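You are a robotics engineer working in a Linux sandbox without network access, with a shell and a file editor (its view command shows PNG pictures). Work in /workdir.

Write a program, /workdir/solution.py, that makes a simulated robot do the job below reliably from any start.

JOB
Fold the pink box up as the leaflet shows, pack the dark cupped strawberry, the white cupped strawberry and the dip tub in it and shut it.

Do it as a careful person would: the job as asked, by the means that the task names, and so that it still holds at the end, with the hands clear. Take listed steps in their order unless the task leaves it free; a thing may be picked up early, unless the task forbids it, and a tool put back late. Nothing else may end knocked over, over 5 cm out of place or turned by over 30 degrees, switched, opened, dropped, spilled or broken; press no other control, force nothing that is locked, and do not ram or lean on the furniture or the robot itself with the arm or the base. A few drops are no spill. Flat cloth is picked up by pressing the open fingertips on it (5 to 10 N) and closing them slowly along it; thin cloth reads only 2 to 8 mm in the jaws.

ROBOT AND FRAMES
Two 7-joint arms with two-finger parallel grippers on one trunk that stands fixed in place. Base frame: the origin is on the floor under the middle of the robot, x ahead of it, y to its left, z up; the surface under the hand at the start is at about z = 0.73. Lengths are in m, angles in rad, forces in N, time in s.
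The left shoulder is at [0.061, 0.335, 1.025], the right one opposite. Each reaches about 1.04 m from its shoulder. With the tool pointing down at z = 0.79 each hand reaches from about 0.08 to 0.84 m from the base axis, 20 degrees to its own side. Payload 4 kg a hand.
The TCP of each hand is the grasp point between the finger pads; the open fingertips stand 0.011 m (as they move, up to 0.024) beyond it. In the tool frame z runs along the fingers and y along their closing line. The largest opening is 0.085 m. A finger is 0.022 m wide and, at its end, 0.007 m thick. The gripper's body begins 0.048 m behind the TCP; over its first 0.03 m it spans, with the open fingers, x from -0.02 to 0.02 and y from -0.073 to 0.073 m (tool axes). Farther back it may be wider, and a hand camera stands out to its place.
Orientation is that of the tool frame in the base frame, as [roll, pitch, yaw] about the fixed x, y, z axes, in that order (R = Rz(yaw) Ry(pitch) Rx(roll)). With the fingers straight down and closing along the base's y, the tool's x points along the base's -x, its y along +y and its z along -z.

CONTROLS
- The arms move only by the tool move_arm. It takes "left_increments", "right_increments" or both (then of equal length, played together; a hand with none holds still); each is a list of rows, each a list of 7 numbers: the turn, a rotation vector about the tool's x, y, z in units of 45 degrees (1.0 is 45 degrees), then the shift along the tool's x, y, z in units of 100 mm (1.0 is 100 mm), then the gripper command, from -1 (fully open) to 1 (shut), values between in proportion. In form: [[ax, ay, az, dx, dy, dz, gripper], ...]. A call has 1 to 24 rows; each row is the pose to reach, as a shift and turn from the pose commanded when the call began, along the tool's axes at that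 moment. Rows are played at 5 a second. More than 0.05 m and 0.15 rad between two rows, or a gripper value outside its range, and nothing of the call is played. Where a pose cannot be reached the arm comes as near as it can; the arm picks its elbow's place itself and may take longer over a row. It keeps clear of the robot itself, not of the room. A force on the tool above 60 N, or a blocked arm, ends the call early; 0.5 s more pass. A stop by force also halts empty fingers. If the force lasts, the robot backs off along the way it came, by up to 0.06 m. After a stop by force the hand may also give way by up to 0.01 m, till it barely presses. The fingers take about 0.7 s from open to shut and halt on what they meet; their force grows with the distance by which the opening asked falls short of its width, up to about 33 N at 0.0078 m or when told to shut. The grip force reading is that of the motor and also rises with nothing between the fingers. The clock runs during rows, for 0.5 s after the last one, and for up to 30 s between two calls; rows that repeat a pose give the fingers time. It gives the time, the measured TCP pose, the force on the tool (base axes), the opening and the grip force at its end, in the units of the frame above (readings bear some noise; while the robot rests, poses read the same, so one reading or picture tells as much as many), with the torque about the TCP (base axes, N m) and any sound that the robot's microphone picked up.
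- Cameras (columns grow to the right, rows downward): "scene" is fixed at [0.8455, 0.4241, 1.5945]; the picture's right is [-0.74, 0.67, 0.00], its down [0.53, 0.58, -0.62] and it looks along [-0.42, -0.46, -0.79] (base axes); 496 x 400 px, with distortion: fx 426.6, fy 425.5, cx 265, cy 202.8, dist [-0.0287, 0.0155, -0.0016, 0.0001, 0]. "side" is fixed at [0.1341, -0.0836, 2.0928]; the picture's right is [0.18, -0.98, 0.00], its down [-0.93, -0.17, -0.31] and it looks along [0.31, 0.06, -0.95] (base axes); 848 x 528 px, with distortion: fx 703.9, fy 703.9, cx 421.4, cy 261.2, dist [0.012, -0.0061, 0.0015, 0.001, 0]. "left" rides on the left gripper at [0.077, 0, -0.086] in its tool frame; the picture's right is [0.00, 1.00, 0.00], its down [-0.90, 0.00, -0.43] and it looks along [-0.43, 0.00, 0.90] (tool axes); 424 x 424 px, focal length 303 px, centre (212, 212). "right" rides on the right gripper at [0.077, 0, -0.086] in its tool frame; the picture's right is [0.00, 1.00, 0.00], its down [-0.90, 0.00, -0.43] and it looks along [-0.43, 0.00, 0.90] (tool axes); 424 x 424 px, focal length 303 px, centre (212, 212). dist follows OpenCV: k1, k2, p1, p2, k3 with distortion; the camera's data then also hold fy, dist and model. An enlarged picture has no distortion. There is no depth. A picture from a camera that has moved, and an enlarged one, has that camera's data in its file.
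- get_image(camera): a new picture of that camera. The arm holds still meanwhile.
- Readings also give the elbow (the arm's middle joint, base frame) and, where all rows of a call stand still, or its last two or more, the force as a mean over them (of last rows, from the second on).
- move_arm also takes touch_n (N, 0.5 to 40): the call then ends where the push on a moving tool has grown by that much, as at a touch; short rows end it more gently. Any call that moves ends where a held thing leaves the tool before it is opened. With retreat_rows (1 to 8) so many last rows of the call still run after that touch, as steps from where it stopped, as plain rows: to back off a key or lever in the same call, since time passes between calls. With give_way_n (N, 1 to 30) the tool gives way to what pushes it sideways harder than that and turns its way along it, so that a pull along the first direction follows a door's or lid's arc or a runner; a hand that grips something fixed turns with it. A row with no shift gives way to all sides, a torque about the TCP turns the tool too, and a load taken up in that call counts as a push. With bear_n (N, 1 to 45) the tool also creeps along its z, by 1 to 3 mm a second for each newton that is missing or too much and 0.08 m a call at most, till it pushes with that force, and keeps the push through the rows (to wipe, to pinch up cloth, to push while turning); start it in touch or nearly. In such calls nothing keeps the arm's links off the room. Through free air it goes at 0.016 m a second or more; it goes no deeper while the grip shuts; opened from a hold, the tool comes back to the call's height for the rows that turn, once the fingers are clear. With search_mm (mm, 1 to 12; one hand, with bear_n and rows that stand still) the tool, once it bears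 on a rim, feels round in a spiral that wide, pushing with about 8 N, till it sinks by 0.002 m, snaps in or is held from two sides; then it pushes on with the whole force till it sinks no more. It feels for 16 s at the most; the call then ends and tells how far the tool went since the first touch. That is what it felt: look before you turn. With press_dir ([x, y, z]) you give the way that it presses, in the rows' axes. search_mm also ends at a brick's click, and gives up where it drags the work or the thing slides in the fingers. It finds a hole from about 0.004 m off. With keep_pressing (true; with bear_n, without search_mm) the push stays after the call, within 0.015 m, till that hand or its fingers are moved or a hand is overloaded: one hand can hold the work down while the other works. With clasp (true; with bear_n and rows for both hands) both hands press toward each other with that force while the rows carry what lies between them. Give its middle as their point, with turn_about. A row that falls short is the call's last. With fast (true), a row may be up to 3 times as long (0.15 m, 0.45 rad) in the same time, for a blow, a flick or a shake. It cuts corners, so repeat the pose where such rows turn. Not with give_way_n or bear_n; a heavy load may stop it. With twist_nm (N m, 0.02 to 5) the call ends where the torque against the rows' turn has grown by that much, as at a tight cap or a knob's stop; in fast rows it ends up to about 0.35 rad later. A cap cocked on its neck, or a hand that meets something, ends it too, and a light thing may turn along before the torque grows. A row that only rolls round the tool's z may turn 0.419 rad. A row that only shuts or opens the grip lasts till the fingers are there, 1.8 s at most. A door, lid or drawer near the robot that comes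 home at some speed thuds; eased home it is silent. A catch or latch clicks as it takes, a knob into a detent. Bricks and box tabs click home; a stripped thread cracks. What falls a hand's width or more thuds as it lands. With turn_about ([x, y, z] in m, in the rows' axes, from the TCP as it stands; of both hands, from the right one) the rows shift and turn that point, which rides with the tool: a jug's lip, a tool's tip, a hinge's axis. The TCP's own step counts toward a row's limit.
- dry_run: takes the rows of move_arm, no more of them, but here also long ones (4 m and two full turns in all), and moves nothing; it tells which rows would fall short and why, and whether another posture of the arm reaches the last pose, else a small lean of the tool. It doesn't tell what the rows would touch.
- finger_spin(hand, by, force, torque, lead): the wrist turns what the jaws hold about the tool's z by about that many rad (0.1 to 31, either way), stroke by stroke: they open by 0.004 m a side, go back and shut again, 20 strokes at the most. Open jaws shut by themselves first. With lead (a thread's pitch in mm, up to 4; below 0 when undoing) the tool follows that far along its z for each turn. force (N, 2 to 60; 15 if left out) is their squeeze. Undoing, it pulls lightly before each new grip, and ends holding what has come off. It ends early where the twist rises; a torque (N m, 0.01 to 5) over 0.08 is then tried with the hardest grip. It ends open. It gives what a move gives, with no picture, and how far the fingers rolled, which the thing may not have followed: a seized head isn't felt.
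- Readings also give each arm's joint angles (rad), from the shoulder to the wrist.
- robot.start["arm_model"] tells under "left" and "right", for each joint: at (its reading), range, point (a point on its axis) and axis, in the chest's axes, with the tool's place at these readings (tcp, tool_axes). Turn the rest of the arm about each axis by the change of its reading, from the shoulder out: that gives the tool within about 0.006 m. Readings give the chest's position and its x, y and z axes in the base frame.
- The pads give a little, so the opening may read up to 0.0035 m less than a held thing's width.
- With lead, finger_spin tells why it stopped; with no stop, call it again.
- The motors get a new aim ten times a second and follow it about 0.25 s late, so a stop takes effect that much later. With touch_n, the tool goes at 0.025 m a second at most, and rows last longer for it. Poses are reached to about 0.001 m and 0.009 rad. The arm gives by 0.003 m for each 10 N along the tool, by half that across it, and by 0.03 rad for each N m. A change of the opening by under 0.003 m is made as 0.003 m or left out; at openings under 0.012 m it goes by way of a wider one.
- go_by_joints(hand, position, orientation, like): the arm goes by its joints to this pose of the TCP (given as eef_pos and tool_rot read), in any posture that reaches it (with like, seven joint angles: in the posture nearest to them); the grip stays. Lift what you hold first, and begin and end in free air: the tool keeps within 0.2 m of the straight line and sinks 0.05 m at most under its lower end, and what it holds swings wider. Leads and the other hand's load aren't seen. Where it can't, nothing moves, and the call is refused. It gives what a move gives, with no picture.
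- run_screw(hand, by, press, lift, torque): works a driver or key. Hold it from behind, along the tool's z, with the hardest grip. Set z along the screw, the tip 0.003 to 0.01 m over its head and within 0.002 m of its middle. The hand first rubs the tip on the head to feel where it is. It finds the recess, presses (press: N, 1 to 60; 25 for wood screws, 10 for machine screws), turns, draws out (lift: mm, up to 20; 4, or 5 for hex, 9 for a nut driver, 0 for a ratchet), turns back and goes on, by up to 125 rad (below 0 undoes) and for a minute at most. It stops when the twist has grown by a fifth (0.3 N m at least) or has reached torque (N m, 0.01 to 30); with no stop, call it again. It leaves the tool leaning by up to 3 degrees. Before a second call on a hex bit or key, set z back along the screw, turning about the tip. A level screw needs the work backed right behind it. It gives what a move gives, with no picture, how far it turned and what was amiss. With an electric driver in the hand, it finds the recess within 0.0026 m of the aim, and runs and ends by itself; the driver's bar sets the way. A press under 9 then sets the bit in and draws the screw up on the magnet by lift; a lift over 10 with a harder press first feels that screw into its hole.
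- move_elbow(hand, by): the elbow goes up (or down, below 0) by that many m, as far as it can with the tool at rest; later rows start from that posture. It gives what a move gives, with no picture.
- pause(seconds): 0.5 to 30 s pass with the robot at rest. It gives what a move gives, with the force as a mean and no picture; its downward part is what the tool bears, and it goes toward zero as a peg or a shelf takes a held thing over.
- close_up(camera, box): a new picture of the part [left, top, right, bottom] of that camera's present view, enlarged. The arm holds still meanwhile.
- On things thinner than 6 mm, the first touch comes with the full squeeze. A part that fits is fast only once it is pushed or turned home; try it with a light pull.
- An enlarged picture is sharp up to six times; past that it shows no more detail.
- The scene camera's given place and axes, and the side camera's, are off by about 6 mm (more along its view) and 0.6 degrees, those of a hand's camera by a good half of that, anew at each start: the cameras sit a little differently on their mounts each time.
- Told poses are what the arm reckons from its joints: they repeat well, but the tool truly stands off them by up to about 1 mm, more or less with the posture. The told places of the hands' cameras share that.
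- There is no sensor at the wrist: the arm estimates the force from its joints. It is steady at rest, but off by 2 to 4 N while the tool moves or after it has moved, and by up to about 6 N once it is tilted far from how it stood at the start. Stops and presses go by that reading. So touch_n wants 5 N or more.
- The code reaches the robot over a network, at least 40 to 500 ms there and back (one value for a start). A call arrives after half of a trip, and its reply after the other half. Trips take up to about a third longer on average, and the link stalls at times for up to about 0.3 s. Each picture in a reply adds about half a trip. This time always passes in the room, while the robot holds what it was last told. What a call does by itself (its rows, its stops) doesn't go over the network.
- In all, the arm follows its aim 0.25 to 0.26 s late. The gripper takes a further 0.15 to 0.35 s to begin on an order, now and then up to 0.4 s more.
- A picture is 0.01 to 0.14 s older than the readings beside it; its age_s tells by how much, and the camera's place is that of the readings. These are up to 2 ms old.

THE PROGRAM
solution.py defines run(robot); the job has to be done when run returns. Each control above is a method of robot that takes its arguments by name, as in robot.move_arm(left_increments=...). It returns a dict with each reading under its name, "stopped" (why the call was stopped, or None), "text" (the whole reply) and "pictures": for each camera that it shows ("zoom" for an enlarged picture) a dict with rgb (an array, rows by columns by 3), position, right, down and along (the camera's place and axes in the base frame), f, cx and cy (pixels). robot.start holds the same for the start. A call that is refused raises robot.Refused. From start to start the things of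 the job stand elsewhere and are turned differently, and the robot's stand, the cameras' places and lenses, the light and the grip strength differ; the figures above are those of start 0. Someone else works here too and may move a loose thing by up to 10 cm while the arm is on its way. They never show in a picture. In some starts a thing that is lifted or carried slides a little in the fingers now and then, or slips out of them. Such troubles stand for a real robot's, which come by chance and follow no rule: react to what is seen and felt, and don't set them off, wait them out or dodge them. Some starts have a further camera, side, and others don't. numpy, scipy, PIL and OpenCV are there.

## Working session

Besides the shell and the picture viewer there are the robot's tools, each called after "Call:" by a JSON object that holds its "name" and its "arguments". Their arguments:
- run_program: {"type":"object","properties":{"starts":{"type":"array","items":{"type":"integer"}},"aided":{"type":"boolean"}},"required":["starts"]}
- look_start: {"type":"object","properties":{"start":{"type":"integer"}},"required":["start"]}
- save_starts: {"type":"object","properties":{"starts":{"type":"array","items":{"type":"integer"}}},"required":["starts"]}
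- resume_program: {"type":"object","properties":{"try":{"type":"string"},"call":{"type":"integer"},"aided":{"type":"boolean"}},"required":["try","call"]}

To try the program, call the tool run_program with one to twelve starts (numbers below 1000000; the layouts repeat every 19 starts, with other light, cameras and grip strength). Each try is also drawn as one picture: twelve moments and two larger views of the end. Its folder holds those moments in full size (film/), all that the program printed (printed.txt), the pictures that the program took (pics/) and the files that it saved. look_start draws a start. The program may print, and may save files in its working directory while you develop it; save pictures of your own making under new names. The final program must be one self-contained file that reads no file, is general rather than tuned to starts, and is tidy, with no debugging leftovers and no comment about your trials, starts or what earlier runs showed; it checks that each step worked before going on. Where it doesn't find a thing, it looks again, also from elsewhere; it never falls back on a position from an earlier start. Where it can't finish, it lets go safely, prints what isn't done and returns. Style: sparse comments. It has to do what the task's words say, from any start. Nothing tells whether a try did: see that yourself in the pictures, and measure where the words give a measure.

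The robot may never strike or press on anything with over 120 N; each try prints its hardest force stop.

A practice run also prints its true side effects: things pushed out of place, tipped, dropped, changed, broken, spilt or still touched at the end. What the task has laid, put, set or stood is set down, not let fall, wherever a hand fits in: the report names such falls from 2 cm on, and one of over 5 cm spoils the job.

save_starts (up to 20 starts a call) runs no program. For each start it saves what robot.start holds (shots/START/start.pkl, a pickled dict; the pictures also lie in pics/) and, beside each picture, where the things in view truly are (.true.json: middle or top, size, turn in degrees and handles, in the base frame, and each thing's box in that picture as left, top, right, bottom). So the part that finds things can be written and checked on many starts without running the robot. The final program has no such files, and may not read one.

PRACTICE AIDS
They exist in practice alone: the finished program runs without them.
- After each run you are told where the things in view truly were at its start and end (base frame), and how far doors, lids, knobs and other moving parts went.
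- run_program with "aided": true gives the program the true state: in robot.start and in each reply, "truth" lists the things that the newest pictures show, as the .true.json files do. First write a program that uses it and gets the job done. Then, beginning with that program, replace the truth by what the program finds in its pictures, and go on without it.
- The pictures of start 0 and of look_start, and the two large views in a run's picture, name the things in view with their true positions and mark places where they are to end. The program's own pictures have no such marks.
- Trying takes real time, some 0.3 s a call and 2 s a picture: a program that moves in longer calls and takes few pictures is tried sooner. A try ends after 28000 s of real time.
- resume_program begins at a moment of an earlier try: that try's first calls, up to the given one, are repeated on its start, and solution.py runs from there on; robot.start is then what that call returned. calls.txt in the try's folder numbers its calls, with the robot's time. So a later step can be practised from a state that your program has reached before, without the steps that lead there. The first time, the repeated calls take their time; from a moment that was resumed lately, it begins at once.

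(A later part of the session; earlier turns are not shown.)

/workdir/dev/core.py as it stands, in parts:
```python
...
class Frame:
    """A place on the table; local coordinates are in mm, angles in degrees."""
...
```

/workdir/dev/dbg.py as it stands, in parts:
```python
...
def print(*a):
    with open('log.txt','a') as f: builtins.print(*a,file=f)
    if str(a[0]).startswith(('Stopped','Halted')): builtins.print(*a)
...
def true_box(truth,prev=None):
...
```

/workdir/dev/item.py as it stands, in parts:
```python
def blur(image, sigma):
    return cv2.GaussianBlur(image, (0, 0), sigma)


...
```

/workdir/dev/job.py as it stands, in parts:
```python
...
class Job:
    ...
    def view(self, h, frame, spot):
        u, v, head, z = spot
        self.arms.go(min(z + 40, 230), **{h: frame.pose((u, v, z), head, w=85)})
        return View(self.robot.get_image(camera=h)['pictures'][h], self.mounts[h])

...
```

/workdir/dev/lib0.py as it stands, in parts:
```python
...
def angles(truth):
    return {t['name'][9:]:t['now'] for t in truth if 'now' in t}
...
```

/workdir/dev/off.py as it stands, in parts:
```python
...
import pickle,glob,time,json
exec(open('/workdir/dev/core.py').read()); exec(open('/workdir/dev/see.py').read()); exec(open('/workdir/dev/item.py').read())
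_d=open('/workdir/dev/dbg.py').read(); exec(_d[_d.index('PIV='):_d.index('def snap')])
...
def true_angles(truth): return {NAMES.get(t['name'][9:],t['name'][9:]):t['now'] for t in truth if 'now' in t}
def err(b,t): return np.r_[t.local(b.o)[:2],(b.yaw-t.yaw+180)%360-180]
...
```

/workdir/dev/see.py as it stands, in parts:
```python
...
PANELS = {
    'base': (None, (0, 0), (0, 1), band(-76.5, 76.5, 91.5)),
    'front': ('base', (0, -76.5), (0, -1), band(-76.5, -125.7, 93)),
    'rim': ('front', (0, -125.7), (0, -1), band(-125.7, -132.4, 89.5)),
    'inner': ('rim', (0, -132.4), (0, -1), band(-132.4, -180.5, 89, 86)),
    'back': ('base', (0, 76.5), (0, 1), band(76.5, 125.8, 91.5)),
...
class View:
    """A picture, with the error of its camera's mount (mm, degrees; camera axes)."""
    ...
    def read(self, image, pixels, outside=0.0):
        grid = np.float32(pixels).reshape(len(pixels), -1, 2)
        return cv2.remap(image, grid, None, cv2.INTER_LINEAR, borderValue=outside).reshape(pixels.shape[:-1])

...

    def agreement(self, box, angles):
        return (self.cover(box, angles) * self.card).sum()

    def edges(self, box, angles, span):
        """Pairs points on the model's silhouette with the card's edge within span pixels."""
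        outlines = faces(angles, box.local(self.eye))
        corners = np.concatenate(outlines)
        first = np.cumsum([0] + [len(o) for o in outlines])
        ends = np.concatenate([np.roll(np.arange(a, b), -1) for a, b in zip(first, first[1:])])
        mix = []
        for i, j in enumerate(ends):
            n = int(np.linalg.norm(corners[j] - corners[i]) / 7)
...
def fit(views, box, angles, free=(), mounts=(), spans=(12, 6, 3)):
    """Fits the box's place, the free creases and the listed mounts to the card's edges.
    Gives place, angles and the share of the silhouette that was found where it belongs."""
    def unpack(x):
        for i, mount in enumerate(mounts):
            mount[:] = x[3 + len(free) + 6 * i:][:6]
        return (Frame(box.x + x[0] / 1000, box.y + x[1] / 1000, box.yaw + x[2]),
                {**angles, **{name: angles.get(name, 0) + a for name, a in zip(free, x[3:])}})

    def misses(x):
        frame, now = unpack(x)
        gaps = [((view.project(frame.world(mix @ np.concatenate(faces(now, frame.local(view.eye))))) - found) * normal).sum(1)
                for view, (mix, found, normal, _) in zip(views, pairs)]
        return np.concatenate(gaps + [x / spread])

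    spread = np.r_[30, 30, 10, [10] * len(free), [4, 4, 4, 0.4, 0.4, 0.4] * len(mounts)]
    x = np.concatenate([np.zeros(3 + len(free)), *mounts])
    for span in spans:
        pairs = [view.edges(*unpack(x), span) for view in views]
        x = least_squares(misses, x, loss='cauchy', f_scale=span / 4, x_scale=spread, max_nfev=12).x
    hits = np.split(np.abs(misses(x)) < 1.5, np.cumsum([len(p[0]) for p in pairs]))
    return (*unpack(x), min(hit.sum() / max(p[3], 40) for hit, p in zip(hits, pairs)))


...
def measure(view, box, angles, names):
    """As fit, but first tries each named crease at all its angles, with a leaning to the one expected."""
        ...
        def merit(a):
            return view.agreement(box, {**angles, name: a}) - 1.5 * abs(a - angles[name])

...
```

Call:
{"name": "run_program", "arguments": {"starts": [0,3,2,13], "aided": true}}

```text
start 0: the program ran to its end; ended at 661 s after 311 calls; force stops 0; side effects: none; picture: runs/055_start0/film.png
truly, at the start (base frame, m): pink box middle [0.491, 0.044, 0.731], turned 12.0 degrees; dark cupped strawberry middle [0.613, -0.218, 0.752], turned 55.0 degrees; pink box inside top [0.491, 0.045, 0.733], turned 12.0 degrees; white cupped strawberry middle [0.573, -0.275, 0.752], turned 55.0 degrees; dip tub middle [0.533, -0.333, 0.749], turned -35.0 degrees; pink box back wall middle [0.47, 0.143, 0.731], turned to -0.0 degrees (shut 90.0, open 0.0); pink box left back ear middle [0.357, 0.118, 0.731], turned to 0.0 degrees (shut 90.0, open 0.0); pink box left side middle [0.377, 0.02, 0.731], turned to -0.0 degrees (shut 90.0, open 0.0); pink box lid middle [0.45, 0.237, 0.731], turned to 0.0 degrees (shut 90.0, open 0.0); pink box right back ear middle [0.584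, 0.166, 0.731], turned to 0.0 degrees (shut 90.0, open 0.0); pink box left lid wing middle [0.346, 0.218, 0.731], turned to 0.0 degrees (shut 90.0, open 0.0); pink box right side middle [0.605, 0.068, 0.731], turned to 0.0 degrees (shut 90.0, open 0.0); pink box front wall middle [0.512, -0.055, 0.731], turned to -0.0 degrees (shut 90.0, open 0.0); order tray middle [0.573, -0.276, 0.735], turned -35.0 degrees; pink box left front ear middle [0.399, -0.08, 0.731], turned to -0.0 degrees (shut 90.0, open 0.0); pink box right lid wing middle [0.553, 0.262, 0.731], turned to 0.0 degrees (shut 90.0, open 0.0)
truly, at the end (base frame, m): pink box middle [0.441, 0.01, 0.731], turned 7.0 degrees; dark cupped strawberry middle [0.49, 0.032, 0.751], turned 95.0 degrees; pink box inside top [0.441, 0.012, 0.733], turned 7.0 degrees; white cupped strawberry middle [0.388, 0.02, 0.751], turned 90.0 degrees; dip tub middle [0.443, 0.001, 0.748], turned 26.0 degrees; pink box lid flap middle [0.428, 0.116, 0.93], turned to 22.0 degrees (shut 90.0, open 0.0); order tray middle [0.573, -0.276, 0.735], turned -35.0 degrees; pink box wall top middle [0.45, -0.063, 0.781], turned to 88.7 degrees (shut 90.0, open 0.0); pink box left front ear middle [0.389, -0.07, 0.755], turned to 89.6 degrees (shut 90.0, open 0.0); pink box front wall middle [0.45, -0.066, 0.756], turned to 89.4 degrees (shut 90.0, open 0.0); pink box lid middle [0.427, 0.121, 0.839], turned to 40.6 degrees (shut 90.0, open 0.0); pink box inner wall middle [0.449, -0.059, 0.757], turned to 90.5 degrees (shut 90.0, open 0.0); pink box right lid wing middle [0.531, 0.126, 0.843], turned to 24.7 degrees (shut 90.0, open 0.0); pink box right front ear middle [0.511, -0.055, 0.756], turned to 89.6 degrees (shut 90.0, open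 0.0); pink box left lid wing middle [0.327, 0.097, 0.843], turned to 37.1 degrees (shut 90.0, open 0.0); pink box left side middle [0.35, -0.001, 0.756], turned to 91.3 degrees (shut 90.0, open 0.0)
truly, parts that move: pink box back wall turns from 90 (shut) to 0 (open) degrees: -0 at the start, -0.2 to 90.5 on the way, 68.6 at the end; pink box left back ear turns from 90 (shut) to 0 (open) degrees: 0 at the start, -73.1 to 157.8 on the way, 89.3 at the end; pink box left side turns from 90 (shut) to 0 (open) degrees: -0 at the start, -0 to 159.2 on the way, 91.3 at the end; pink box lid turns from 90 (shut) to 0 (open) degrees: 0 at the start, -1.1 to 81.9 on the way, 40.6 at the end; pink box right back ear turns from 90 (shut) to 0 (open) degrees: 0 at the start, -68.2 to 155.4 on the way, 88.9 at the end; pink box left lid wing turns from 90 (shut) to 0 (open) degrees: 0 at the start, 0 to 94.7 on the way, 37.1 at the end; pink box right side turns from 90 (shut) to 0 (open) degrees: 0 at the start, 0 to 157.8 on the way, 90.3 at the end; pink box front wall turns from 90 (shut) to 0 (open) degrees: -0 at the start, -0 to 90.5 on the way, 89.4 at the end
Stopped: the box is not found again. Not done: shut the box.

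start 3: the program ran to its end; ended at 539 s after 230 calls; force stops 0; side effects: none; picture: runs/055_start3/film.png
truly, at the start (base frame, m): pink box middle [0.559, 0.074, 0.731], turned 25.0 degrees; dark cupped strawberry middle [0.537, -0.188, 0.752], turned 90.0 degrees; pink box inside top [0.558, 0.076, 0.733], turned 25.0 degrees; white cupped strawberry middle [0.537, -0.258, 0.752], turned 90.0 degrees; dip tub middle [0.538, -0.328, 0.749], turned 0.0 degrees; pink box back wall middle [0.516, 0.166, 0.731], turned to -0.0 degrees (shut 90.0, open 0.0); pink box left back ear middle [0.411, 0.116, 0.731], turned to 0.0 degrees (shut 90.0, open 0.0); pink box right back ear middle [0.621, 0.215, 0.731], turned to 0.0 degrees (shut 90.0, open 0.0); pink box left side middle [0.454, 0.025, 0.731], turned to 0.0 degrees (shut 90.0, open 0.0); pink box lid middle [0.475, 0.253, 0.731], turned to -0.0 degrees (shut 90.0, open 0.0); pink box right side middle [0.664, 0.124, 0.731], turned to 0.0 degrees (shut 90.0, open 0.0); pink box front wall middle [0.602, -0.017, 0.731], turned to -0.0 degrees (shut 90.0, open 0.0); pink box left lid wing middle [0.378, 0.211, 0.731], turned to 0.0 degrees (shut 90.0, open 0.0); order tray middle [0.538, -0.258, 0.735], turned 0.0 degrees; pink box right lid wing middle [0.569, 0.301, 0.731], turned to 0.0 degrees (shut 90.0, open 0.0); pink box wall top middle [0.614, -0.043, 0.731], turned to -0.0 degrees (shut 90.0, open 0.0)
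truly, at the end (base frame, m): pink box middle [0.555, 0.07, 0.732], turned 24.0 degrees; dark cupped strawberry middle [0.537, -0.188, 0.752], turned 90.0 degrees; pink box inside top [0.554, 0.071, 0.733], turned 24.0 degrees; white cupped strawberry middle [0.537, -0.258, 0.752], turned 90.0 degrees; dip tub middle [0.538, -0.328, 0.749], turned 0.0 degrees; pink box lid flap middle [0.445, 0.314, 0.752], turned to 91.7 degrees (shut 90.0, open 0.0); order tray middle [0.538, -0.258, 0.735], turned 0.0 degrees; pink box right lid wing middle [0.564, 0.293, 0.745], turned to 46.7 degrees (shut 90.0, open 0.0); pink box lid middle [0.474, 0.25, 0.731], turned to 0.1 degrees (shut 90.0, open 0.0); pink box left lid wing middle [0.383, 0.212, 0.746], turned to 49.1 degrees (shut 90.0, open 0.0); pink box left front ear middle [0.529, -0.023, 0.755], turned to 89.6 degrees (shut 90.0, open 0.0); pink box back wall middle [0.514, 0.162, 0.732], turned to -0.1 degrees (shut 90.0, open 0.0); pink box right back ear middle [0.583, 0.163, 0.756], turned to 89.2 degrees (shut 90.0, open 0.0); pink box left back ear middle [0.467, 0.11, 0.755], turned to 90.1 degrees (shut 90.0, open 0.0); pink box wall top middle [0.585, 0.003, 0.781], turned to 86.6 degrees (shut 90.0, open 0.0); pink box left side middle [0.472, 0.032, 0.756], turned to 91.3 degrees (shut 90.0, open 0.0)
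truly, parts that move: pink box back wall turns from 90 (shut) to 0 (open) degrees: -0 at the start, -0.2 to 0.5 on the way, -0.1 at the end; pink box left back ear turns from 90 (shut) to 0 (open) degrees: 0 at the start, -72.6 to 156.7 on the way, 90.1 at the end; pink box right back ear turns from 90 (shut) to 0 (open) degrees: 0 at the start, -53.7 to 156.9 on the way, 89.2 at the end; pink box left side turns from 90 (shut) to 0 (open) degrees: 0 at the start, 0 to 159.1 on the way, 91.3 at the end; pink box lid turns from 90 (shut) to 0 (open) degrees: -0 at the start, -0.5 to 0.2 on the way, 0.1 at the end; pink box right side turns from 90 (shut) to 0 (open) degrees: 0 at the start, 0 to 153.6 on the way, 89.7 at the end; pink box front wall turns from 90 (shut) to 0 (open) degrees: -0 at the start, -0 to 90.5 on the way, 89.4 at the end; pink box left lid wing turns from 90 (shut) to 0 (open) degrees: 0 at the start, 0 to 93.2 on the way, 49.1 at the end
Stopped: the flap does not stay up. Not done: crease wings and flap, raise the lid, pack the box, shut the box.

start 2: the program ran to its end; ended at 205 s after 102 calls; force stops 0; side effects: none; picture: runs/055_start2/film.png
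truly, at the start (base frame, m): pink box middle [0.351, 0.08, 0.731], turned 2.0 degrees; dark cupped strawberry middle [0.318, -0.324, 0.752], turned -175.0 degrees; pink box inside top [0.351, 0.082, 0.733], turned 2.0 degrees; white cupped strawberry middle [0.387, -0.318, 0.752], turned -175.0 degrees; dip tub middle [0.457, -0.312, 0.749], turned 95.0 degrees; pink box front wall middle [0.355, -0.021, 0.731], turned to -0.0 degrees (shut 90.0, open 0.0); pink box wall top middle [0.356, -0.049, 0.731], turned to -0.0 degrees (shut 90.0, open 0.0); pink box inner wall middle [0.357, -0.077, 0.731], turned to -0.0 degrees (shut 90.0, open 0.0); pink box right front ear middle [0.471, -0.018, 0.731], turned to -0.0 degrees (shut 90.0, open 0.0); pink box left front ear middle [0.239, -0.027, 0.731], turned to -0.0 degrees (shut 90.0, open 0.0); pink box right side middle [0.467, 0.084, 0.731], turned to 0.0 degrees (shut 90.0, open 0.0); pink box left side middle [0.235, 0.076, 0.731], turned to 0.0 degrees (shut 90.0, open 0.0); order tray middle [0.387, -0.318, 0.735], turned 95.0 degrees; pink box back wall middle [0.348, 0.181, 0.731], turned to -0.0 degrees (shut 90.0, open 0.0); pink box right back ear middle [0.463, 0.185, 0.731], turned to 0.0 degrees (shut 90.0, open 0.0); pink box left back ear middle [0.232, 0.176, 0.731], turned to 0.0 degrees (shut 90.0, open 0.0)
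truly, at the end (base frame, m): pink box middle [0.352, 0.08, 0.731], turned 2.0 degrees; dark cupped strawberry middle [0.318, -0.324, 0.752], turned -175.0 degrees; pink box inside top [0.352, 0.082, 0.733], turned 2.0 degrees; white cupped strawberry middle [0.387, -0.318, 0.752], turned -175.0 degrees; dip tub middle [0.457, -0.312, 0.749], turned 95.0 degrees; order tray middle [0.387, -0.318, 0.735], turned 95.0 degrees; pink box lid flap middle [0.344, 0.369, 0.731], turned to 0.0 degrees (shut 90.0, open 0.0); pink box right lid wing middle [0.452, 0.283, 0.732], turned to 0.0 degrees (shut 90.0, open 0.0); pink box lid middle [0.347, 0.277, 0.732], turned to -0.0 degrees (shut 90.0, open 0.0); pink box inner wall middle [0.357, -0.077, 0.732], turned to -0.0 degrees (shut 90.0, open 0.0); pink box left lid wing middle [0.241, 0.277, 0.732], turned to 0.0 degrees (shut 90.0, open 0.0); pink box right back ear middle [0.417, 0.154, 0.759], turned to 91.2 degrees (shut 90.0, open 0.0); pink box wall top middle [0.356, -0.049, 0.732], turned to -0.0 degrees (shut 90.0, open 0.0); pink box back wall middle [0.349, 0.181, 0.732], turned to 0.0 degrees (shut 90.0, open 0.0); pink box right front ear middle [0.467, -0.013, 0.754], turned to -36.8 degrees (shut 90.0, open 0.0); pink box front wall middle [0.355, -0.021, 0.732], turned to 0.1 degrees (shut 90.0, open 0.0)
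truly, parts that move: pink box front wall turns from 90 (shut) to 0 (open) degrees: -0 at the start, -0 to 0.1 on the way, 0.1 at the end; pink box wall top turns from 90 (shut) to 0 (open) degrees: -0 at the start, -0 to -0 on the way, -0 at the end; pink box inner wall turns from 90 (shut) to 0 (open) degrees: -0 at the start, -0 to -0 on the way, -0 at the end; pink box right front ear turns from 90 (shut) to 0 (open) degrees: -0 at the start, -70.5 to -0 on the way, -36.8 at the end; pink box left front ear turns from 90 (shut) to 0 (open) degrees: -0 at the start, -75.5 to -0 on the way, -41.1 at the end; pink box right side turns from 90 (shut) to 0 (open) degrees: 0 at the start, 0 to 158.4 on the way, 83 at the end; pink box left side turns from 90 (shut) to 0 (open) degrees: 0 at the start, 0 to 159.9 on the way, 92.9 at the end; pink box back wall turns from 90 (shut) to 0 (open) degrees: -0 at the start, -0 to 0.1 on the way, 0 at the end
Halted: out of reach, approached as far as the arm can: row 1 (row 1: joint 4 at its end (1 is at the shoulder); short by 0.012 m and 0.0 rad)
Halted: out of reach, approached as far as the arm can: row 1 (row 1: joint 4 at its end (1 is at the shoulder); short by 0.012 m and 0.0 rad)
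Halted: out of reach, approached as far as the arm can: row 1 (row 1: joint 4 at its end (1 is at the shoulder); short by 0.013 m and 0.0 rad)
Halted: out of reach, approached as far as the arm can: row 1 (row 1: joint 4 at its end (1 is at the shoulder); short by 0.011 m and 0.0 rad)
Stopped: the left back ear does not stay in. Not done: turn the ears in, lock the front wall, crease wings and flap, raise the lid, pack the box, shut the box.

start 13: the program ran to its end; ended at 636 s after 244 calls; force stops 0; side effects: none; picture: runs/055_start13/film.png
truly, at the start (base frame, m): pink box middle [0.445, -0.084, 0.731], turned -12.0 degrees; dark cupped strawberry middle [0.453, -0.358, 0.752], turned -9.0 degrees; pink box inside top [0.445, -0.082, 0.733], turned -12.0 degrees; white cupped strawberry middle [0.384, -0.346, 0.752], turned -9.0 degrees; dip tub middle [0.315, -0.335, 0.749], turned -99.0 degrees; pink box left side middle [0.332, -0.059, 0.731], turned to 0.0 degrees (shut 90.0, open 0.0); pink box left back ear middle [0.353, 0.04, 0.731], turned to 0.0 degrees (shut 90.0, open 0.0); pink box back wall middle [0.467, 0.015, 0.731], turned to -0.0 degrees (shut 90.0, open 0.0); pink box left front ear middle [0.31, -0.159, 0.731], turned to -0.0 degrees (shut 90.0, open 0.0); pink box front wall middle [0.423, -0.183, 0.731], turned to -0.0 degrees (shut 90.0, open 0.0); order tray middle [0.384, -0.347, 0.735], turned -99.0 degrees; pink box wall top middle [0.417, -0.21, 0.731], turned to -0.0 degrees (shut 90.0, open 0.0); pink box left lid wing middle [0.385, 0.135, 0.731], turned to 0.0 degrees (shut 90.0, open 0.0); pink box inner wall middle [0.412, -0.237, 0.731], turned to 0.0 degrees (shut 90.0, open 0.0); pink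 box right side middle [0.559, -0.108, 0.731], turned to 0.0 degrees (shut 90.0, open 0.0); pink box lid middle [0.487, 0.109, 0.731], turned to 0.0 degrees (shut 90.0, open 0.0)
truly, at the end (base frame, m): pink box middle [0.446, -0.082, 0.732], turned -11.0 degrees; dark cupped strawberry middle [0.453, -0.358, 0.752], turned -9.0 degrees; pink box inside top [0.446, -0.081, 0.733], turned -11.0 degrees; white cupped strawberry middle [0.384, -0.346, 0.752], turned -9.0 degrees; dip tub middle [0.315, -0.335, 0.749], turned -99.0 degrees; pink box wall top middle [0.431, -0.154, 0.78], turned to 93.5 degrees (shut 90.0, open 0.0); order tray middle [0.384, -0.347, 0.735], turned -99.0 degrees; pink box front wall middle [0.43, -0.158, 0.756], turned to 89.4 degrees (shut 90.0, open 0.0); pink box inner wall middle [0.432, -0.151, 0.756], turned to 85.6 degrees (shut 90.0, open 0.0); pink box right front ear middle [0.492, -0.167, 0.756], turned to 89.6 degrees (shut 90.0, open 0.0); pink box left front ear middle [0.371, -0.142, 0.755], turned to 89.6 degrees (shut 90.0, open 0.0); pink box right side middle [0.535, -0.1, 0.756], turned to 90.8 degrees (shut 90.0, open 0.0); pink box left side middle [0.356, -0.064, 0.756], turned to 91.3 degrees (shut 90.0, open 0.0); pink box lid flap middle [0.499, 0.181, 0.752], turned to 91.1 degrees (shut 90.0, open 0.0); pink box right back ear middle [0.522, -0.023, 0.756], turned to 89.5 degrees (shut 90.0, open 0.0); pink box left back ear middle [0.398, 0.001, 0.755], turned to 91.1 degrees (shut 90.0, open 0.0)
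truly, parts that move: pink box left side turns from 90 (shut) to 0 (open) degrees: 0 at the start, 0 to 159.4 on the way, 91.3 at the end; pink box left back ear turns from 90 (shut) to 0 (open) degrees: 0 at the start, -73.6 to 158.7 on the way, 91.1 at the end; pink box back wall turns from 90 (shut) to 0 (open) degrees: -0 at the start, -0.2 to 0.4 on the way, -0.2 at the end; pink box left front ear turns from 90 (shut) to 0 (open) degrees: -0 at the start, -73.6 to 159.5 on the way, 89.6 at the end; pink box front wall turns from 90 (shut) to 0 (open) degrees: -0 at the start, -0 to 90.5 on the way, 89.4 at the end; pink box wall top turns from 90 (shut) to 0 (open) degrees: -0 at the start, -0.7 to 97.5 on the way, 93.5 at the end; pink box left lid wing turns from 90 (shut) to 0 (open) degrees: 0 at the start, 0 to 95.3 on the way, 50.8 at the end; pink box inner wall turns from 90 (shut) to 0 (open) degrees: 0 at the start, -1.6 to 108.9 on the way, 85.6 at the end
Halted: something is in the way
Stopped: the flap does not stay up. Not done: crease wings and flap, raise the lid, pack the box, shut the box.
```

```bash
cd /workdir; cat runs/055_start0/log.txt | cut -c1-190
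```

```text
19 v3 cal 0.75 box [489.8  45.3  11.9] err [-0.6  1.5  0.1] 
34 v6 cal 0.76 box [490.5  42.   11.8] err [-0.8 -1.8 -0.1] 
37 v7 look 0.89 box [489.9  45.2  12. ] err [-0.6  1.3  0. ] 
46 v7 hold [-1.1 -0.8 38.3]
47 v8 look 0.76 box [489.9  45.5  12. ] err [-0.8  1.8  0. ] 
   edge 50.0 [-6.9 -0.6 -0.1] [-104.    34.9    1.4]
   lifted [-1.6 -0.3 -0.7] [-79.9  34.3  39.2]
   bent [-0.4 -1.3  1.5] [-31.8  34.3  11.1]
75 v9 look 0.75 box [490.6  45.7  11.8] err [-0.6  1.8  0. ] ls=9/10 lfe=1/0 lbe=1/0
   edge 50.7 [-8.1  0.4 -0.3] [-104.7   34.2    1.3]
   lifted [-5.   0.5 -3.7] [-82.7  35.3  37.6]
   bent [-3.2  0.4  9.5] [-31.7  33.8  17.3]
102 v10 look 0.81 box [490.9  45.7  11.7] err [-0.5  1.7  0.1] ls=92/92 lfe=-38/-39 lbe=-40/-39
106 v11 look 0.82 box [490.8  45.8  11.6] err [-0.5  2.   0.2] 
114 v11 hold [-1.7 -0.7 41.7]
116 v12 look 0.80 box [490.8  45.8  11.6] err [-0.5  2.   0.2] 
   edge 48.7 [ 5.1 -1.8 -0.1] [102.7  34.8   2.9]
   lifted [-0.7 -0.7  1.2] [79.  33.9 37.7]
   bent [2.  1.5 8.6] [34.9 33.9 17. ]
142 v13 look 0.82 box [489.9  45.6  12. ] err [-0.7  1.8  0.1] rs=90/90 rfe=-33/-34 rbe=-35/-34
146 v14 look 0.85 box [490.2  45.1  12.1] err [-0.7  1.3  0. ] 
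155 v14 hold [ 0.5  0.7 37.6]
156 v15 look 0.83 box [490.3  45.2  12.1] err [-0.7  1.3  0.1] 
175 v16 look 0.81 box [490.4  45.6  12.1] err [-0.5  1.8  0.1] rs=81/82 rbe=93/89
194 v17 look 0.80 box [490.3  45.5  12.1] err [-0.5  1.7  0.1] ls=85/84 lbe=112/90
199 v18 look 0.91 box [490.3  43.   11.8] err [-1.1 -0.8 -0.2] lbe=112/90
208 v18 hold [-0.7  0.7 40.9]
209 v19 look 0.83 box [490.6  42.5  11.8] err [-0.9 -1.3 -0.2] lbe=112/90
226 v20 look 0.81 box [490.6  42.6  11.9] err [-0.8 -1.2 -0.1] ls=84/84 lfe=90/90 lbe=112/90
244 v21 look 0.81 box [490.9  43.   11.9] err [-0.5 -0.9 -0.2] lbe=112/90 rs=82/83 rfe=89/88
252 v22 look 0.78 box [489.1  41.9  11.1] err [-1.  -0.9 -0.3] lbe=112/90 rs=90/91
260 v23 look 0.83 box [489.4  41.9  11.1] err [-0.8 -0.9 -0.2] ls=92/92 lbe=112/90
   edge 101.6 [ 0.  -1.9  2.2] [   1.2 -137.1    2.3]
296 v24 look 0.81 box [489.2  42.1  11.1] err [-1.1 -1.3  0. ] front=46/45 lbe=112/90
   down [0.2 3.5 1.3] [  1.6 -64.1   4.3]
   pinch [3.2 4.4 0.8] [  1.  -73.    4.1] 9.3
   pinch [ 2.3  1.1 -0.3] [  1.2 -72.9   4.2] 9.3
   pinch [-0.   0.4 -0.5] [  0.7 -72.9   4.8] 20.5
   >> 323.3 heard: click, click
   rim [-7.9 -0.6 24.4] [  0.8 -71.2  50.7]
329 v25 look 0.84 box [489.   42.1  11. ] err [-1.4 -1.  -0.1] front=89/89 lbe=112/90
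334 v26 look 0.85 box [489.4  46.   11.4] err [-0.5  2.3  0.1] 
344 v26 hold [-0.3  1.  39.6]
346 v27 look 0.71 box [489.6  45.9  11.3] err [-0.4  2.1  0.1] lbe=112/90
   edge 40.0 [-3.7 -2.2 -1.2] [-89.5 224.5   2. ]
   lifted [-9.   1.9  0.3] [-75.5 226.1  30. ]
   bent [ 0.3 -1.  -0.9] [-59.5 224.7  33.8]
366 v28 look 0.88 box [489.2  46.5  10.8] err [-0.6  2.   0. ] lbe=112/90 lw=21/19
   bent [-5.2 -2.3  2. ] [-62.1 224.3  34.6]
376 v29 look 0.89 box [489.2  46.1  10.8] err [-0.6  1.6  0. ] lbe=112/90 lw=50/48
378 v30 look 0.72 box [489.3  46.3  10.8] err [-0.5  1.7  0. ] lbe=112/90
   edge 40.3 [ 5.9  0.1 -0.6] [ 89.8 224.6   3.2]
   lifted [ 8.6  0.4 -0.1] [ 74.8 224.9  33.1]
   bent [4.8 0.3 1. ] [ 61.9 224.8  35.7]
398 v31 look 0.79 box [489.4  46.4  11.2] err [-0.2  1.9  0.2] lbe=112/90 rw=47/48
402 v32 look 0.85 box [489.   46.1  11.1] err [-0.5  1.9  0.1] lbe=112/90
411 v32 hold [-2.1 -0.3 38.4]
412 v33 look 0.69 box [489.8  46.8  11.2] err [0.1 2.2 0.3] lbe=112/90
   edge 37.5 [-1.   2.3  2. ] [ 40.1 269.    3.2]
   lifted [-0.1 11.   3.6] [ 41.1 255.4  30.1]
   bent [-0.6 -1.9  0.1] [ 40.  219.2  15.8]
442 v34 look 0.72 box [488.8  45.3  10.7] err [0.2 2.6 0.1] flap=17/16 lbe=112/89
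   bent [-1.3  0.7  3.6] [ 41.  218.8  18.3]
462 v35 look 0.74 box [488.8  45.5  10.7] err [0.2 2.6 0.2] flap=72/87 lbe=112/89
   bent [-0.2  1.1  2.7] [ 40.2 219.   17.3]
482 v36 look 0.70 box [488.7  45.2  10.7] err [0.1 1.9 0.2] flap=180/90 lbe=112/89
486 v37 look 0.43 box [488.5  45.   10.7] err [-0.2  1.8  0.2] flap=180/90 lbe=112/89
488 v38 look 0.42 box [489.5  40.9  10.7] err [ 0.1 -2.4  0.2] flap=180/90 lbe=112/89
489 v39 look 0.58 box [489.2  41.4  10.8] err [-0.2 -1.9  0.3] flap=180/90 lbe=112/89
499 v39 hold [-0.4 -0.2 38.4]
500 v40 look 0.58 box [489.3  38.9  10.6] err [-0.2 -2.4  0.1] flap=180/90 lbe=112/89
545 v41 look 0.55 box [487.7  48.8  10.9] err [-0.9  7.7  0.5] back=52/45 lid=28/nan flap=180/90 lbe=112/90
553 v42 look 0.60 box [488.8  38.   10.3] err [-1.5 -1.8 -0.3] lid=28/16 flap=180/90
559 v44 item dark cupped strawberry err [0.2 2.1] 2 step 0.1
570 v44 set [50.8 14.3  9. ] 41.6 [ 0.8  1.5 -0.1]
577 v45 look 0.62 box [488.8  38.2  10.4] err [-1.5 -1.6 -0.3] lid=28/16 flap=180/90
577 v45 packed [array([49., 12.])]
584 v47 item white cupped strawberry err [-1.   2.5] 6 step 0.9
   >> 594.4 stopped in row 1 (right hand): the force on the tool changed by as much as was asked; the commanded pose now l
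594 v47 set [-49.5  14.4   9.4] 41.300000000000004 [1.2 0.7 0.3]
601 v48 look 0.62 box [488.7  38.5  10.3] err [-1.6 -1.3 -0.4] lid=28/16 flap=180/90
601 v48 packed [array([49., 11.]), array([-52.,  13.])]
606 v50 item dip tub err [-0.1  2. ] 70 step 1.0
618 v50 set [  0.7 -11.6  13.2] 48.0 [0.9 1.  0.1]
625 v51 look 0.62 box [488.7  38.2  10.3] err [-1.6 -1.5 -0.4] lid=28/16 flap=180/90
625 v51 packed [array([ -0., -13.])]
   tuck [ 1.6 -0.2 -1. ] [ 77.8 148.6 141.6] [-0.8  0.  -1.4] [-78.5 149.1 147.4]
   >> 637.0 stopped in row 12 (left hand): the held thing left the tool; the commanded pose is now the measured one
   tuck [1.1 1.9 2. ] [ 89.3  51.9 140.4] [1.  0.4 0.3] [-87.3  50.7 140.1]
   tuck [7.1 4.2 9.7] [ 92.    6.  111.5] [-6.1  1.6  7.6] [-87.9   4.3 113.1]
   tuck [-7.8  5.2 12.7] [91.7 -7.4 92.9] [6.5 0.6 2. ] [-89.9  -9.2  93.9]
   tuck [-0.5 -1.2 -0.9] [132.8   3.1  98.1] [ 2.8  1.5 -0.5] [-132.9    2.4  102.5]
651 v52 look 0.16 box [488.7  38.2  10.3] err [50.9 21.9  3.2] back=52/nan lid=28/41 flap=180/22 rw=89/25
653 v53 look 0.14 box [488.7  38.2  10.3] err [50.9 21.9  3.1] back=52/nan lid=28/41 flap=180/22 lw=89/37 rw=89/25
654 v54 look 0.10 box [488.7  38.2  10.3] err [50.9 21.9  3.1] back=52/nan lid=28/41 flap=180/22 lw=89/37 rw=89/25
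656 v55 look 0.21 box [488.7  38.2  10.3] err [50.9 21.9  3.1] back=52/nan lid=28/41 flap=180/22 lw=89/37 rw=89/25
Stopped: the box is not found again. Not done: shut the box.
```

```bash
cd /workdir && for s in 3 13; do echo == $s; grep -vE "look 0.[6-9]. box [^=]*(lbe=[0-9/]*)? *$" runs/055_start$s/log.txt | sed -E 's/box \[[^]]*\] //' | cut -c1-150; done; echo == 2;  grep -vE "look 0.[6-9]. box [^=]*$" runs/055_start2/log.txt | sed -E 's/box \[[^]]*\] //' | cut -c1-150 | head -24
```

```text
== 3
24 v3 cal 0.73 err [ 0.8  1.  -0. ] 
39 v6 cal 0.75 err [-0.9 -0.7 -0.1] 
52 v7 hold [ 0.6 -0.1 38.9]
   edge 48.8 [-4.   0.4  2.2] [-102.8   34.5    3.6]
   lifted [-6.9  2.6  1.7] [-86.3  35.4  38.1]
   bent [-2.7  3.8 11.6] [-31.9  33.9  17.7]
82 v9 look 0.79 err [ 0.4  0.6 -0. ] ls=92/92 lfe=-38/-39 lbe=-39/-39
95 v10 hold [ 0.4  0.6 38.9]
   edge 47.9 [ 4.  -0.1  0.7] [101.9  34.2   3.3]
   lifted [ 0.1  1.4 -0.1] [79.  34.2 38.1]
   bent [1.2 2.2 1.5] [31.7 34.7 10.8]
124 v12 look 0.78 err [0.7 0.3 0.1] rs=6/6 rfe=1/0 rbe=-0/0
   edge 47.5 [5.4 1.7 3.5] [101.5  34.4   3.5]
   lifted [7.6 2.2 0.2] [82.4 35.2 37.4]
   bent [ 3.8  2.7 10.7] [36.  33.1 18.8]
151 v13 look 0.82 err [ 0.8  0.3 -0. ] rs=87/88 rfe=-25/-24 rbe=-25/-24
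165 v14 hold [ 0.  1. 39.]
184 v16 look 0.84 err [0.7 0.2 0.1] rs=79/79 rbe=96/90
202 v17 look 0.81 err [ 0.7  0.3 -0. ] ls=82/83 lbe=113/90 rbe=96/90
208 v18 look 0.91 err [-1.1 -0.7 -0.3] lbe=113/90 rbe=96/90
218 v18 hold [-0.1 -0.9 38.4]
220 v19 look 0.82 err [-0.9 -0.4 -0.2] lbe=113/90 rbe=96/90
237 v20 look 0.80 err [-0.9 -0.9  0. ] ls=84/85 lfe=90/90 lbe=113/90 rbe=96/89
255 v21 look 0.79 err [-1.1 -0.8  0. ] lbe=113/90 rs=79/80 rfe=90/88 rbe=96/89
264 v22 look 0.78 err [-1.  -0.3 -0.2] lbe=113/90 rs=88/88 rbe=96/89
272 v23 look 0.79 err [-0.7 -1.  -0. ] ls=92/92 lbe=113/90 rbe=96/89
   edge 101.3 [-0.7 -3.7  2.9] [   0.7 -136.8    2.6]
309 v24 look 0.73 err [-0.6 -0.6 -0.2] front=44/32 rim=0/20 lbe=113/90 rbe=96/89
   down [0.7 1.5 5.4] [  1.2 -63.3   5.6]
   pinch [-0.   1.3  1.8] [  0.5 -73.2   4.1] 9.2
   pinch [ 3.  -1.1  4.6] [  1.1 -73.2   4.8] 9.2
   pinch [ 2.1 -1.3  2.9] [  0.5 -73.1   4.2] 19.6
   >> 335.8 heard: click, click
   rim [-7.  -2.4 20.8] [  0.8 -70.9  51.2]
341 v25 look 0.80 err [-1.3 -0.8 -0.2] front=89/89 lbe=113/90 rbe=96/89
358 v26 hold [-0.5 -0.6 39.2]
360 v27 look 0.70 err [-0.1  1.1 -0.3] lbe=113/90 rbe=96/89
   edge 40.5 [-4.6  1.5  0.8] [-90.  225.1   1.7]
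   lifted [-9.3  3.   2.5] [-75.1 227.2  30.4]
   bent [-3.   1.2  3.9] [-61.  225.   33.7]
381 v28 look 0.77 err [ 0.2  1.  -0.1] lbe=113/90 lw=50/49 rbe=96/89
382 v29 look 0.81 err [ 0.3  1.  -0.1] lbe=113/90 rbe=96/89
   edge 40.0 [4.  3.1 3.2] [ 89.5 224.9   3.4]
   lifted [0.6 2.4 0.2] [ 70.1 224.7  30.4]
   bent [ 0.7  2.6 -0.1] [ 60.1 224.5  33.8]
403 v30 look 0.78 err [ 0.5  0.9 -0.1] lbe=113/90 rbe=96/89 rw=8/9
   edge 39.1 [2.7 1.9 2.4] [ 88.6 224.8   3.3]
   lifted [ 6.   1.1 -0.1] [ 72.9 225.1  30. ]
   bent [5.  2.5 1.3] [ 62.8 225.   35.7]
423 v31 look 0.78 err [ 0.4  0.8 -0.1] lbe=113/90 rbe=96/89 rw=46/47
427 v32 look 0.72 err [ 0.   0.7 -0.1] lbe=113/90 rbe=96/89
437 v32 hold [-0.6  0.5 39.3]
438 v33 look 0.60 err [0.6 0.8 0.1] lbe=113/90 rbe=96/89
   edge 38.7 [-0.4  5.9  6.4] [ 40.8 270.2   3.2]
   lifted [ 2.  12.5  3.8] [ 41.8 256.4  30.5]
   bent [0.4 2.1 4.2] [ 40.9 219.4  17.7]
468 v34 look 0.64 err [ 0.2  1.7 -0.1] flap=71/87 lbe=113/90 rbe=96/89
   bent [0.1 3.8 3.2] [ 40.7 220.   16.5]
488 v35 look 0.65 err [ 0.1  1.5 -0.1] flap=71/91 lbe=113/90 rbe=96/89
   bent [0.8 2.8 4.1] [ 40.3 219.9  17.2]
509 v36 look 0.67 err [ 0.6  1.5 -0. ] flap=71/91 lbe=113/90 rbe=96/89
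   bent [0.8 3.  3.8] [ 40.4 219.8  16.6]
529 v37 look 0.66 err [0.5 1.5 0. ] flap=71/92 lbe=113/90 rbe=96/89
Stopped: the flap does not stay up. Not done: crease wings and flap, raise the lid, pack the box, shut the box.
== 13
21 v3 cal 0.75 err [ 0.   0.2 -0. ] 
38 v6 cal 0.76 err [-1.1  1.9  0.1] 
52 v7 hold [-0.2 -1.  41. ]
   edge 47.9 [-4.4 -2.1  5.8] [-101.9   34.9    3.1]
   lifted [-7.6  0.1  3.7] [-85.9  35.1  37.8]
   bent [-3.6 -0.1 11.3] [-31.4  34.3  17.4]
85 v9 look 0.82 err [-0.2  0.  -0.1] ls=93/93 lfe=-39/-40 lbe=-41/-40
101 v10 hold [ 0.5  0.7 39.6]
   edge 47.8 [ 7.7 -1.7 -0.4] [101.8  35.1   3.4]
   lifted [ 1.6 -1.4 -1.1] [79.1 34.5 36.9]
   bent [ 1.2 -0.2 -0.7] [31.4 35.4 10.7]
134 v12 look 0.82 err [-0.5  0.2  0.1] rs=18/14 rfe=-2/0 rbe=-29/0
   bent [2.9 1.3 8.1] [34.9 35.  17.4]
153 v13 look 0.85 err [ 0.  -0.1 -0. ] rs=90/90 rfe=-33/-33 rbe=-34/-33
169 v14 hold [-0.7  0.6 40.2]
190 v16 look 0.84 err [ 0.1 -0.1  0.1] rs=82/83 rbe=95/90
210 v17 look 0.83 err [ 0.2 -0.   0.1] ls=85/85 lbe=97/91 rbe=95/90
216 v18 look 0.94 err [-0.8  2.   0.2] lbe=97/91 rbe=95/90
227 v18 hold [-0.1 -0.5 39.7]
229 v19 look 0.85 err [-1.   1.7  0.2] lbe=97/91 rbe=95/90
249 v20 look 0.83 err [-0.8  1.9  0.2] ls=86/86 lfe=89/92 lbe=97/91 rbe=95/90
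269 v21 look 0.82 err [-1.   2.1  0.4] lbe=97/91 rs=83/83 rfe=88/91 rbe=95/90
278 v22 look 0.81 err [-1.1  2.   0.3] lbe=97/91 rs=91/91 rbe=95/90
287 v23 look 0.80 err [-0.8  2.2  0.1] ls=92/92 lbe=97/91 rbe=95/90
   edge 103.0 [ 2.4 -5.8  3.9] [   0.7 -138.5    2.5]
327 v24 look 0.81 err [-1.   2.4  0.1] front=2/0 rim=0/6 lbe=97/91 rbe=95/90
   edge 102.4 [ 1.1 -7.   3.6] [   0.5 -137.9    2.1]
368 v25 look 0.76 err [-1.   2.5  0.3] front=49/44 rim=0/9 lbe=97/91 rbe=95/90
   down [1.4 3.1 3.2] [  0.7 -63.3   4. ]
   pinch [ 0.7 -2.6  4. ] [  0.5 -74.5   3.5] 9.2
   pinch [-1.6 -0.1  2.6] [  0.  -74.5   3.9] 9.2
   pinch [-0.7  0.3  0.4] [  0.6 -74.8   3.2] 20.4
   >> 398.1 heard: click, click
   rim [-2.9 -1.5 28. ] [  1.4 -70.5  50.5]
404 v26 look 0.82 err [-1.1  2.4  0.3] front=89/89 lbe=97/91 rbe=95/90
423 v27 hold [-0.5 -0.2 39.8]
425 v28 look 0.89 err [0.1 0.3 0. ] lbe=97/91 rbe=95/90
   edge 40.0 [-5.   0.5  3.1] [-89.5 225.1   2.9]
   lifted [-9.7  0.7  1.8] [-76.5 226.   29.9]
   bent [-3.7 -1.9  3. ] [-60.5 224.7  34.2]
449 v29 look 0.88 err [0.1 0.2 0. ] lbe=97/91 lw=52/51 rbe=95/90
451 v30 look 0.90 err [ 0.5 -0.2  0. ] lbe=97/91 rbe=95/90
   >> 456.9 stopped in row 2 (left hand): the force on the tool changed by as much as was asked; the commanded pose now li
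Halted: something is in the way
464 v31 look 0.87 err [0.3 0.3 0. ] lbe=97/91 rbe=95/90 rw=0/0
   edge 40.1 [5.3 0.1 0.3] [ 89.6 225.5   3.3]
   lifted [ 0.5 -1.9  0. ] [ 68.8 224.6  30.5]
   bent [ 0.5 -1.8 -0.2] [ 59.6 224.8  33.8]
487 v32 look 0.88 err [0.4 0.3 0.2] lbe=97/91 rbe=95/90 rw=13/13
   edge 39.0 [3.7 0.7 0.6] [ 88.5 225.4   3.3]
   lifted [ 5.8  0.5 -1.5] [ 70.8 225.5  29.4]
   bent [ 3.9 -0.   2.9] [ 62.2 224.8  36.4]
510 v33 look 0.89 err [ 0.2  0.6 -0. ] lbe=97/91 rbe=95/90 rw=50/50
515 v34 look 0.85 err [-0.1  0.5 -0. ] lbe=97/91 rbe=95/90
525 v34 hold [-0.1 -0.7 39.5]
527 v35 look 0.71 err [0.7 0.6 0.3] lbe=97/91 rbe=95/90
   edge 39.4 [0.3 3.1 2.9] [ 40.6 270.9   3.5]
   lifted [1.2 8.8 3. ] [ 41.  258.5  31. ]
   bent [0.8 1.4 3.7] [ 40.9 219.9  18.6]
560 v36 look 0.77 err [0.7 1.2 0.2] flap=71/87 lbe=97/91 rbe=95/90
   bent [0.  2.  4.3] [ 40.  219.4  17. ]
582 v37 look 0.77 err [0.7 0.8 0.3] flap=71/91 lbe=97/91 rbe=95/90
   bent [2.5 0.6 2.1] [ 40.4 220.1  16.8]
604 v38 look 0.77 err [0.7 0.6 0.2] flap=71/91 lbe=97/91 rbe=95/90
   bent [-0.9  0.2  3.7] [ 40.1 219.9  16.8]
626 v39 look 0.80 err [0.7 0.8 0.2] flap=71/91 lbe=97/91 rbe=95/90
Stopped: the flap does not stay up. Not done: crease wings and flap, raise the lid, pack the box, shut the box.
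   trim right [ 0.9 -0.3 -1.7]
== 2
19 v3 cal 0.77 err [ 1.  1. -0.] 
34 v6 cal 0.74 err [-0.5  0.1 -0.1] 
46 v7 hold [ 0.7  2.  39.4]
   edge 49.1 [-6.3  1.   5.3] [-103.1   34.9    3.1]
   lifted [-6.1  1.3  2.9] [-84.9  36.3  38.6]
   bent [-2.9  0.9 15.5] [-34.2  34.2  15.5]
76 v9 look 0.87 err [0.8 0.8 0.1] ls=93/93 lfe=-40/-41 lbe=-42/-41
89 v10 hold [-0.7  1.5 37.9]
   edge 47.8 [5.2 2.9 4.7] [101.8  34.9   3.5]
   lifted [6.8 1.9 3.9] [83.8 35.9 39.1]
   bent [ 4.8 -0.8 10.5] [35.2 34.2 16.2]
118 v12 look 0.86 err [1.  0.8 0. ] rs=91/91 rfe=-36/-37 rbe=-38/-37
131 v13 hold [-0.6 -0.2 41. ]
151 v15 look 0.82 err [0.7 1.  0.1] rs=83/83 rbe=95/91
   >> 156.9 left hand out of reach, approached as far as the arm can: row 1 (row 1: joint 4 at its end (1 is at the should
Halted: out of reach, approached as far as the arm can: row 1 (row 1: joint 4 at its end (1 is at the shoulder); short by 0.012 m and 0.0 rad)
162 v16 look 0.83 err [0.9 1.2 0.2] ls=93/93 lbe=-42/-41
   >> 169.0 left hand out of reach, approached as far as the arm can: row 1 (row 1: joint 4 at its end (1 is at the should
Halted: out of reach, approached as far as the arm can: row 1 (row 1: joint 4 at its end (1 is at the shoulder); short by 0.012 m and 0.0 rad)
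174 v17 look 0.83 err [0.9 1.2 0.2] ls=93/93 lbe=-42/-41
   >> 180.3 left hand out of reach, approached as far as the arm can: row 1 (row 1: joint 4 at its end (1 is at the should
Halted: out of reach, approached as far as the arm can: row 1 (row 1: joint 4 at its end (1 is at the shoulder); short by 0.013 m and 0.0 rad)
186 v18 look 0.83 err [0.8 1.1 0.1] ls=93/93 lbe=-42/-41
   >> 191.8 left hand out of reach, approached as far as the arm can: row 1 (row 1: joint 4 at its end (1 is at the should
```

```bash
cd /workdir && python3 - <<'E'
s=open('dev/see.py').read()
a=s.index('    def agreement'); b=s.index('    def edges')
s=s[:a]+'''    def mismatch(self, box, angles):
        """How many pixels show table where the model is, or card where it is not, away from its edge."""
        cover = cv2.blur(self.cover(box, angles), (5, 5))
        return np.sum((cover > 0.99) & (self.card < 0)) + np.sum((cover < 0.01) & (self.card > 0))

'''+s[b:]
s=s.replace('''        return np.concatenate(gaps + [x / spread])
''','''        return np.concatenate(gaps)

    def cost(x):
        gaps = misses(x) * 4 / span
        return np.r_[np.sign(gaps) * np.sqrt(np.log1p(gaps ** 2)) * span / 4, x / spread]
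''')
s=s.replace("least_squares(misses, x, loss='cauchy', f_scale=span / 4, x_scale=spread, max_nfev=12).x","least_squares(cost, x, x_scale=spread, max_nfev=12).x")
s=s.replace("[10] * len(free)","[5] * len(free)")
s=s.replace("return view.agreement(box, {**angles, name: a}) - 1.5 * abs(a - angles[name])","return -view.mismatch(box, {**angles, name: a}) - 1.5 * abs(a - angles[name])")
open('dev/see.py','w').write(s)
E
cat > /tmp/d.py <<'E'
exec(open('/workdir/dev/off.py').read())
import re,sys
SH={''.join(w[0] for w in n.split()) if ' ' in n else n:n for n in PANELS}
NOM={'ls':90,'rs':90,'front':45,'lw':48,'rw':48,'flap':88,'back':45,'lid':16}
for run in ('055_start0','055_start3','055_start13'):
    ang={}
    lines={int(m.group(1)):l for l in open(f'runs/{run}/log.txt') if (m:=re.match(r'\d+ v(\d+) look',l))}
    for i in sorted(lines):
        d=pickle.load(open(f'runs/{run}/v{i:03d}.pkl','rb')); ta=true_angles(d['truth']); old=dict(ang); ang.update(ta)
        if i>=41 and run[-2:]=='t0': ang.update(back=45,lid=16)
        if i>=52 and run[-2:]=='t0': break
        names=[n for n in PANELS if abs(ang.get(n,0)-old.get(n,0))>3 and n not in('rim','inner')]
        if i in(41,42) and run[-2:]=='t0': names=['back','lid']
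        if not names: continue
        ex={n:(90 if ang[n]>50 else -35) if 'ear' in n else NOM[[k for k in SH if SH[k]==n][0]] for n in names}
        if ang.get('rim',0)>50 and 'front' in ex: ex['front']=89
        v=View(d['pic'],d['mount']); t0=time.time()
        b,a,sh=measure(v,Frame(*d['box']),{**ang,**ex},ex)
        print(run[4:],i,round(sh,2),err(b,true_box(d['truth'],b)).round(1),' '.join(f"{n}={a[n]:.0f}/{ang[n]:.0f}" for n in names),f'{time.time()-t0:.1f}s')
E
python3 /tmp/d.py
```

```text
start0 9 0.76 [-0.5  1.8  0.1] left side=10/10 0.1s
start0 10 0.81 [-0.5  1.7  0.1] left side=92/92 left front ear=-38/-39 left back ear=-39/-39 0.1s
start0 13 0.83 [-0.4  1.7  0.1] right side=90/90 right front ear=-33/-34 right back ear=-35/-34 0.1s
start0 16 0.81 [-0.2  1.6  0.2] right side=82/82 right back ear=91/89 0.1s
start0 17 0.8 [-0.3  1.6  0.1] left side=84/84 left back ear=91/90 0.1s
start0 20 0.84 [-0.8 -1.4 -0.2] left front ear=90/90 0.1s
start0 21 0.83 [-0.5 -1.  -0.2] right front ear=90/88 0.1s
start0 22 0.8 [-1.1 -0.9 -0.3] right side=90/91 0.1s
start0 23 0.83 [-0.6 -1.  -0.2] left side=92/92 0.1s
start0 24 0.82 [-1.1 -1.5  0. ] front=45/45 0.1s
start0 25 0.84 [-1.2 -1.5 -0. ] front=90/89 0.1s
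start0 28 0.9 [-0.2  2.   0.1] left wing=21/19 0.1s
start0 29 0.92 [-0.3  1.5  0.1] left wing=49/48 0.1s
start0 31 0.8 [0.2 1.8 0.2] right wing=48/48 0.1s
start0 34 0.75 [0.3 2.6 0.1] flap=18/16 0.1s
start0 35 0.57 [0.4 0.5 0.2] flap=91/87 0.1s
start0 41 0.77 [-0.1  1.3  0.2] back=46/45 lid=16/16 0.1s
start0 42 0.73 [-1.2 -1.8 -0.3] back=47/45 lid=12/16 0.1s
start3 9 0.79 [ 0.4  0.6 -0. ] left side=92/92 left front ear=-37/-39 left back ear=-39/-39 0.2s
start3 12 0.79 [0.7 0.2 0.2] right side=6/6 0.1s
start3 13 0.81 [0.9 0.2 0. ] right side=87/88 right front ear=-27/-24 right back ear=-25/-24 0.2s
start3 16 0.83 [0.8 0.1 0.1] right side=79/79 right back ear=91/90 0.1s
start3 17 0.81 [0.9 0.2 0. ] left side=82/83 left back ear=91/90 0.1s
start3 20 0.83 [-0.8 -1.   0.1] left front ear=90/90 0.1s
start3 21 0.81 [-1. -1.  0.] right front ear=90/88 0.1s
start3 22 0.81 [-1.1 -0.4 -0.2] right side=88/88 0.1s
start3 23 0.8 [-0.6 -1.1 -0. ] left side=91/92 0.1s
start3 24 0.8 [-0.6 -1.  -0.2] front=32/32 0.1s
start3 25 0.84 [-0.7 -1.2 -0.1] front=90/89 0.1s
start3 28 0.73 [1.  1.1 0.1] left wing=50/49 0.1s
start3 30 0.76 [1.5 0.9 0.1] right wing=12/9 0.1s
start3 31 0.77 [1.3 0.8 0.1] right wing=47/47 0.1s
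start3 34 0.6 [1.3 0.6 0.1] flap=92/87 0.1s
start3 35 0.54 [1.2 0.6 0.1] flap=91/91 0.1s
start13 9 0.82 [-0.3  0.  -0.1] left side=93/93 left front ear=-39/-40 left back ear=-41/-40 0.2s
start13 12 0.8 [-0.2 -0.1  0.2] right side=13/14 0.1s
start13 13 0.84 [ 0.2 -0.4  0.1] right side=90/90 right front ear=-32/-33 right back ear=-34/-33 0.2s
start13 16 0.8 [ 0.3 -0.4  0.2] right side=83/83 right back ear=91/90 0.1s
start13 17 0.83 [ 0.4 -0.1  0.1] left side=85/85 left back ear=91/91 0.1s
start13 20 0.83 [-0.7  1.8  0.2] left front ear=90/92 0.1s
start13 21 0.82 [-1.   2.   0.4] right front ear=90/91 0.1s
start13 22 0.81 [-1.1  2.   0.3] right side=91/91 0.1s
start13 23 0.81 [-0.8  2.2  0.1] left side=92/92 0.1s
start13 25 0.8 [-1.   2.3  0.3] front=43/44 0.1s
start13 26 0.82 [-0.9  2.4  0.3] front=89/89 0.1s
start13 29 0.89 [0.4 0.1 0.1] left wing=51/51 0.1s
start13 32 0.92 [0.8 0.3 0.3] right wing=17/13 0.1s
start13 33 0.91 [0.4 0.6 0. ] right wing=50/50 0.1s
start13 36 0.68 [ 0.9 -0.6  0.2] flap=92/87 0.1s
start13 37 0.68 [ 0.6 -0.2  0.2] flap=92/91 0.1s
```

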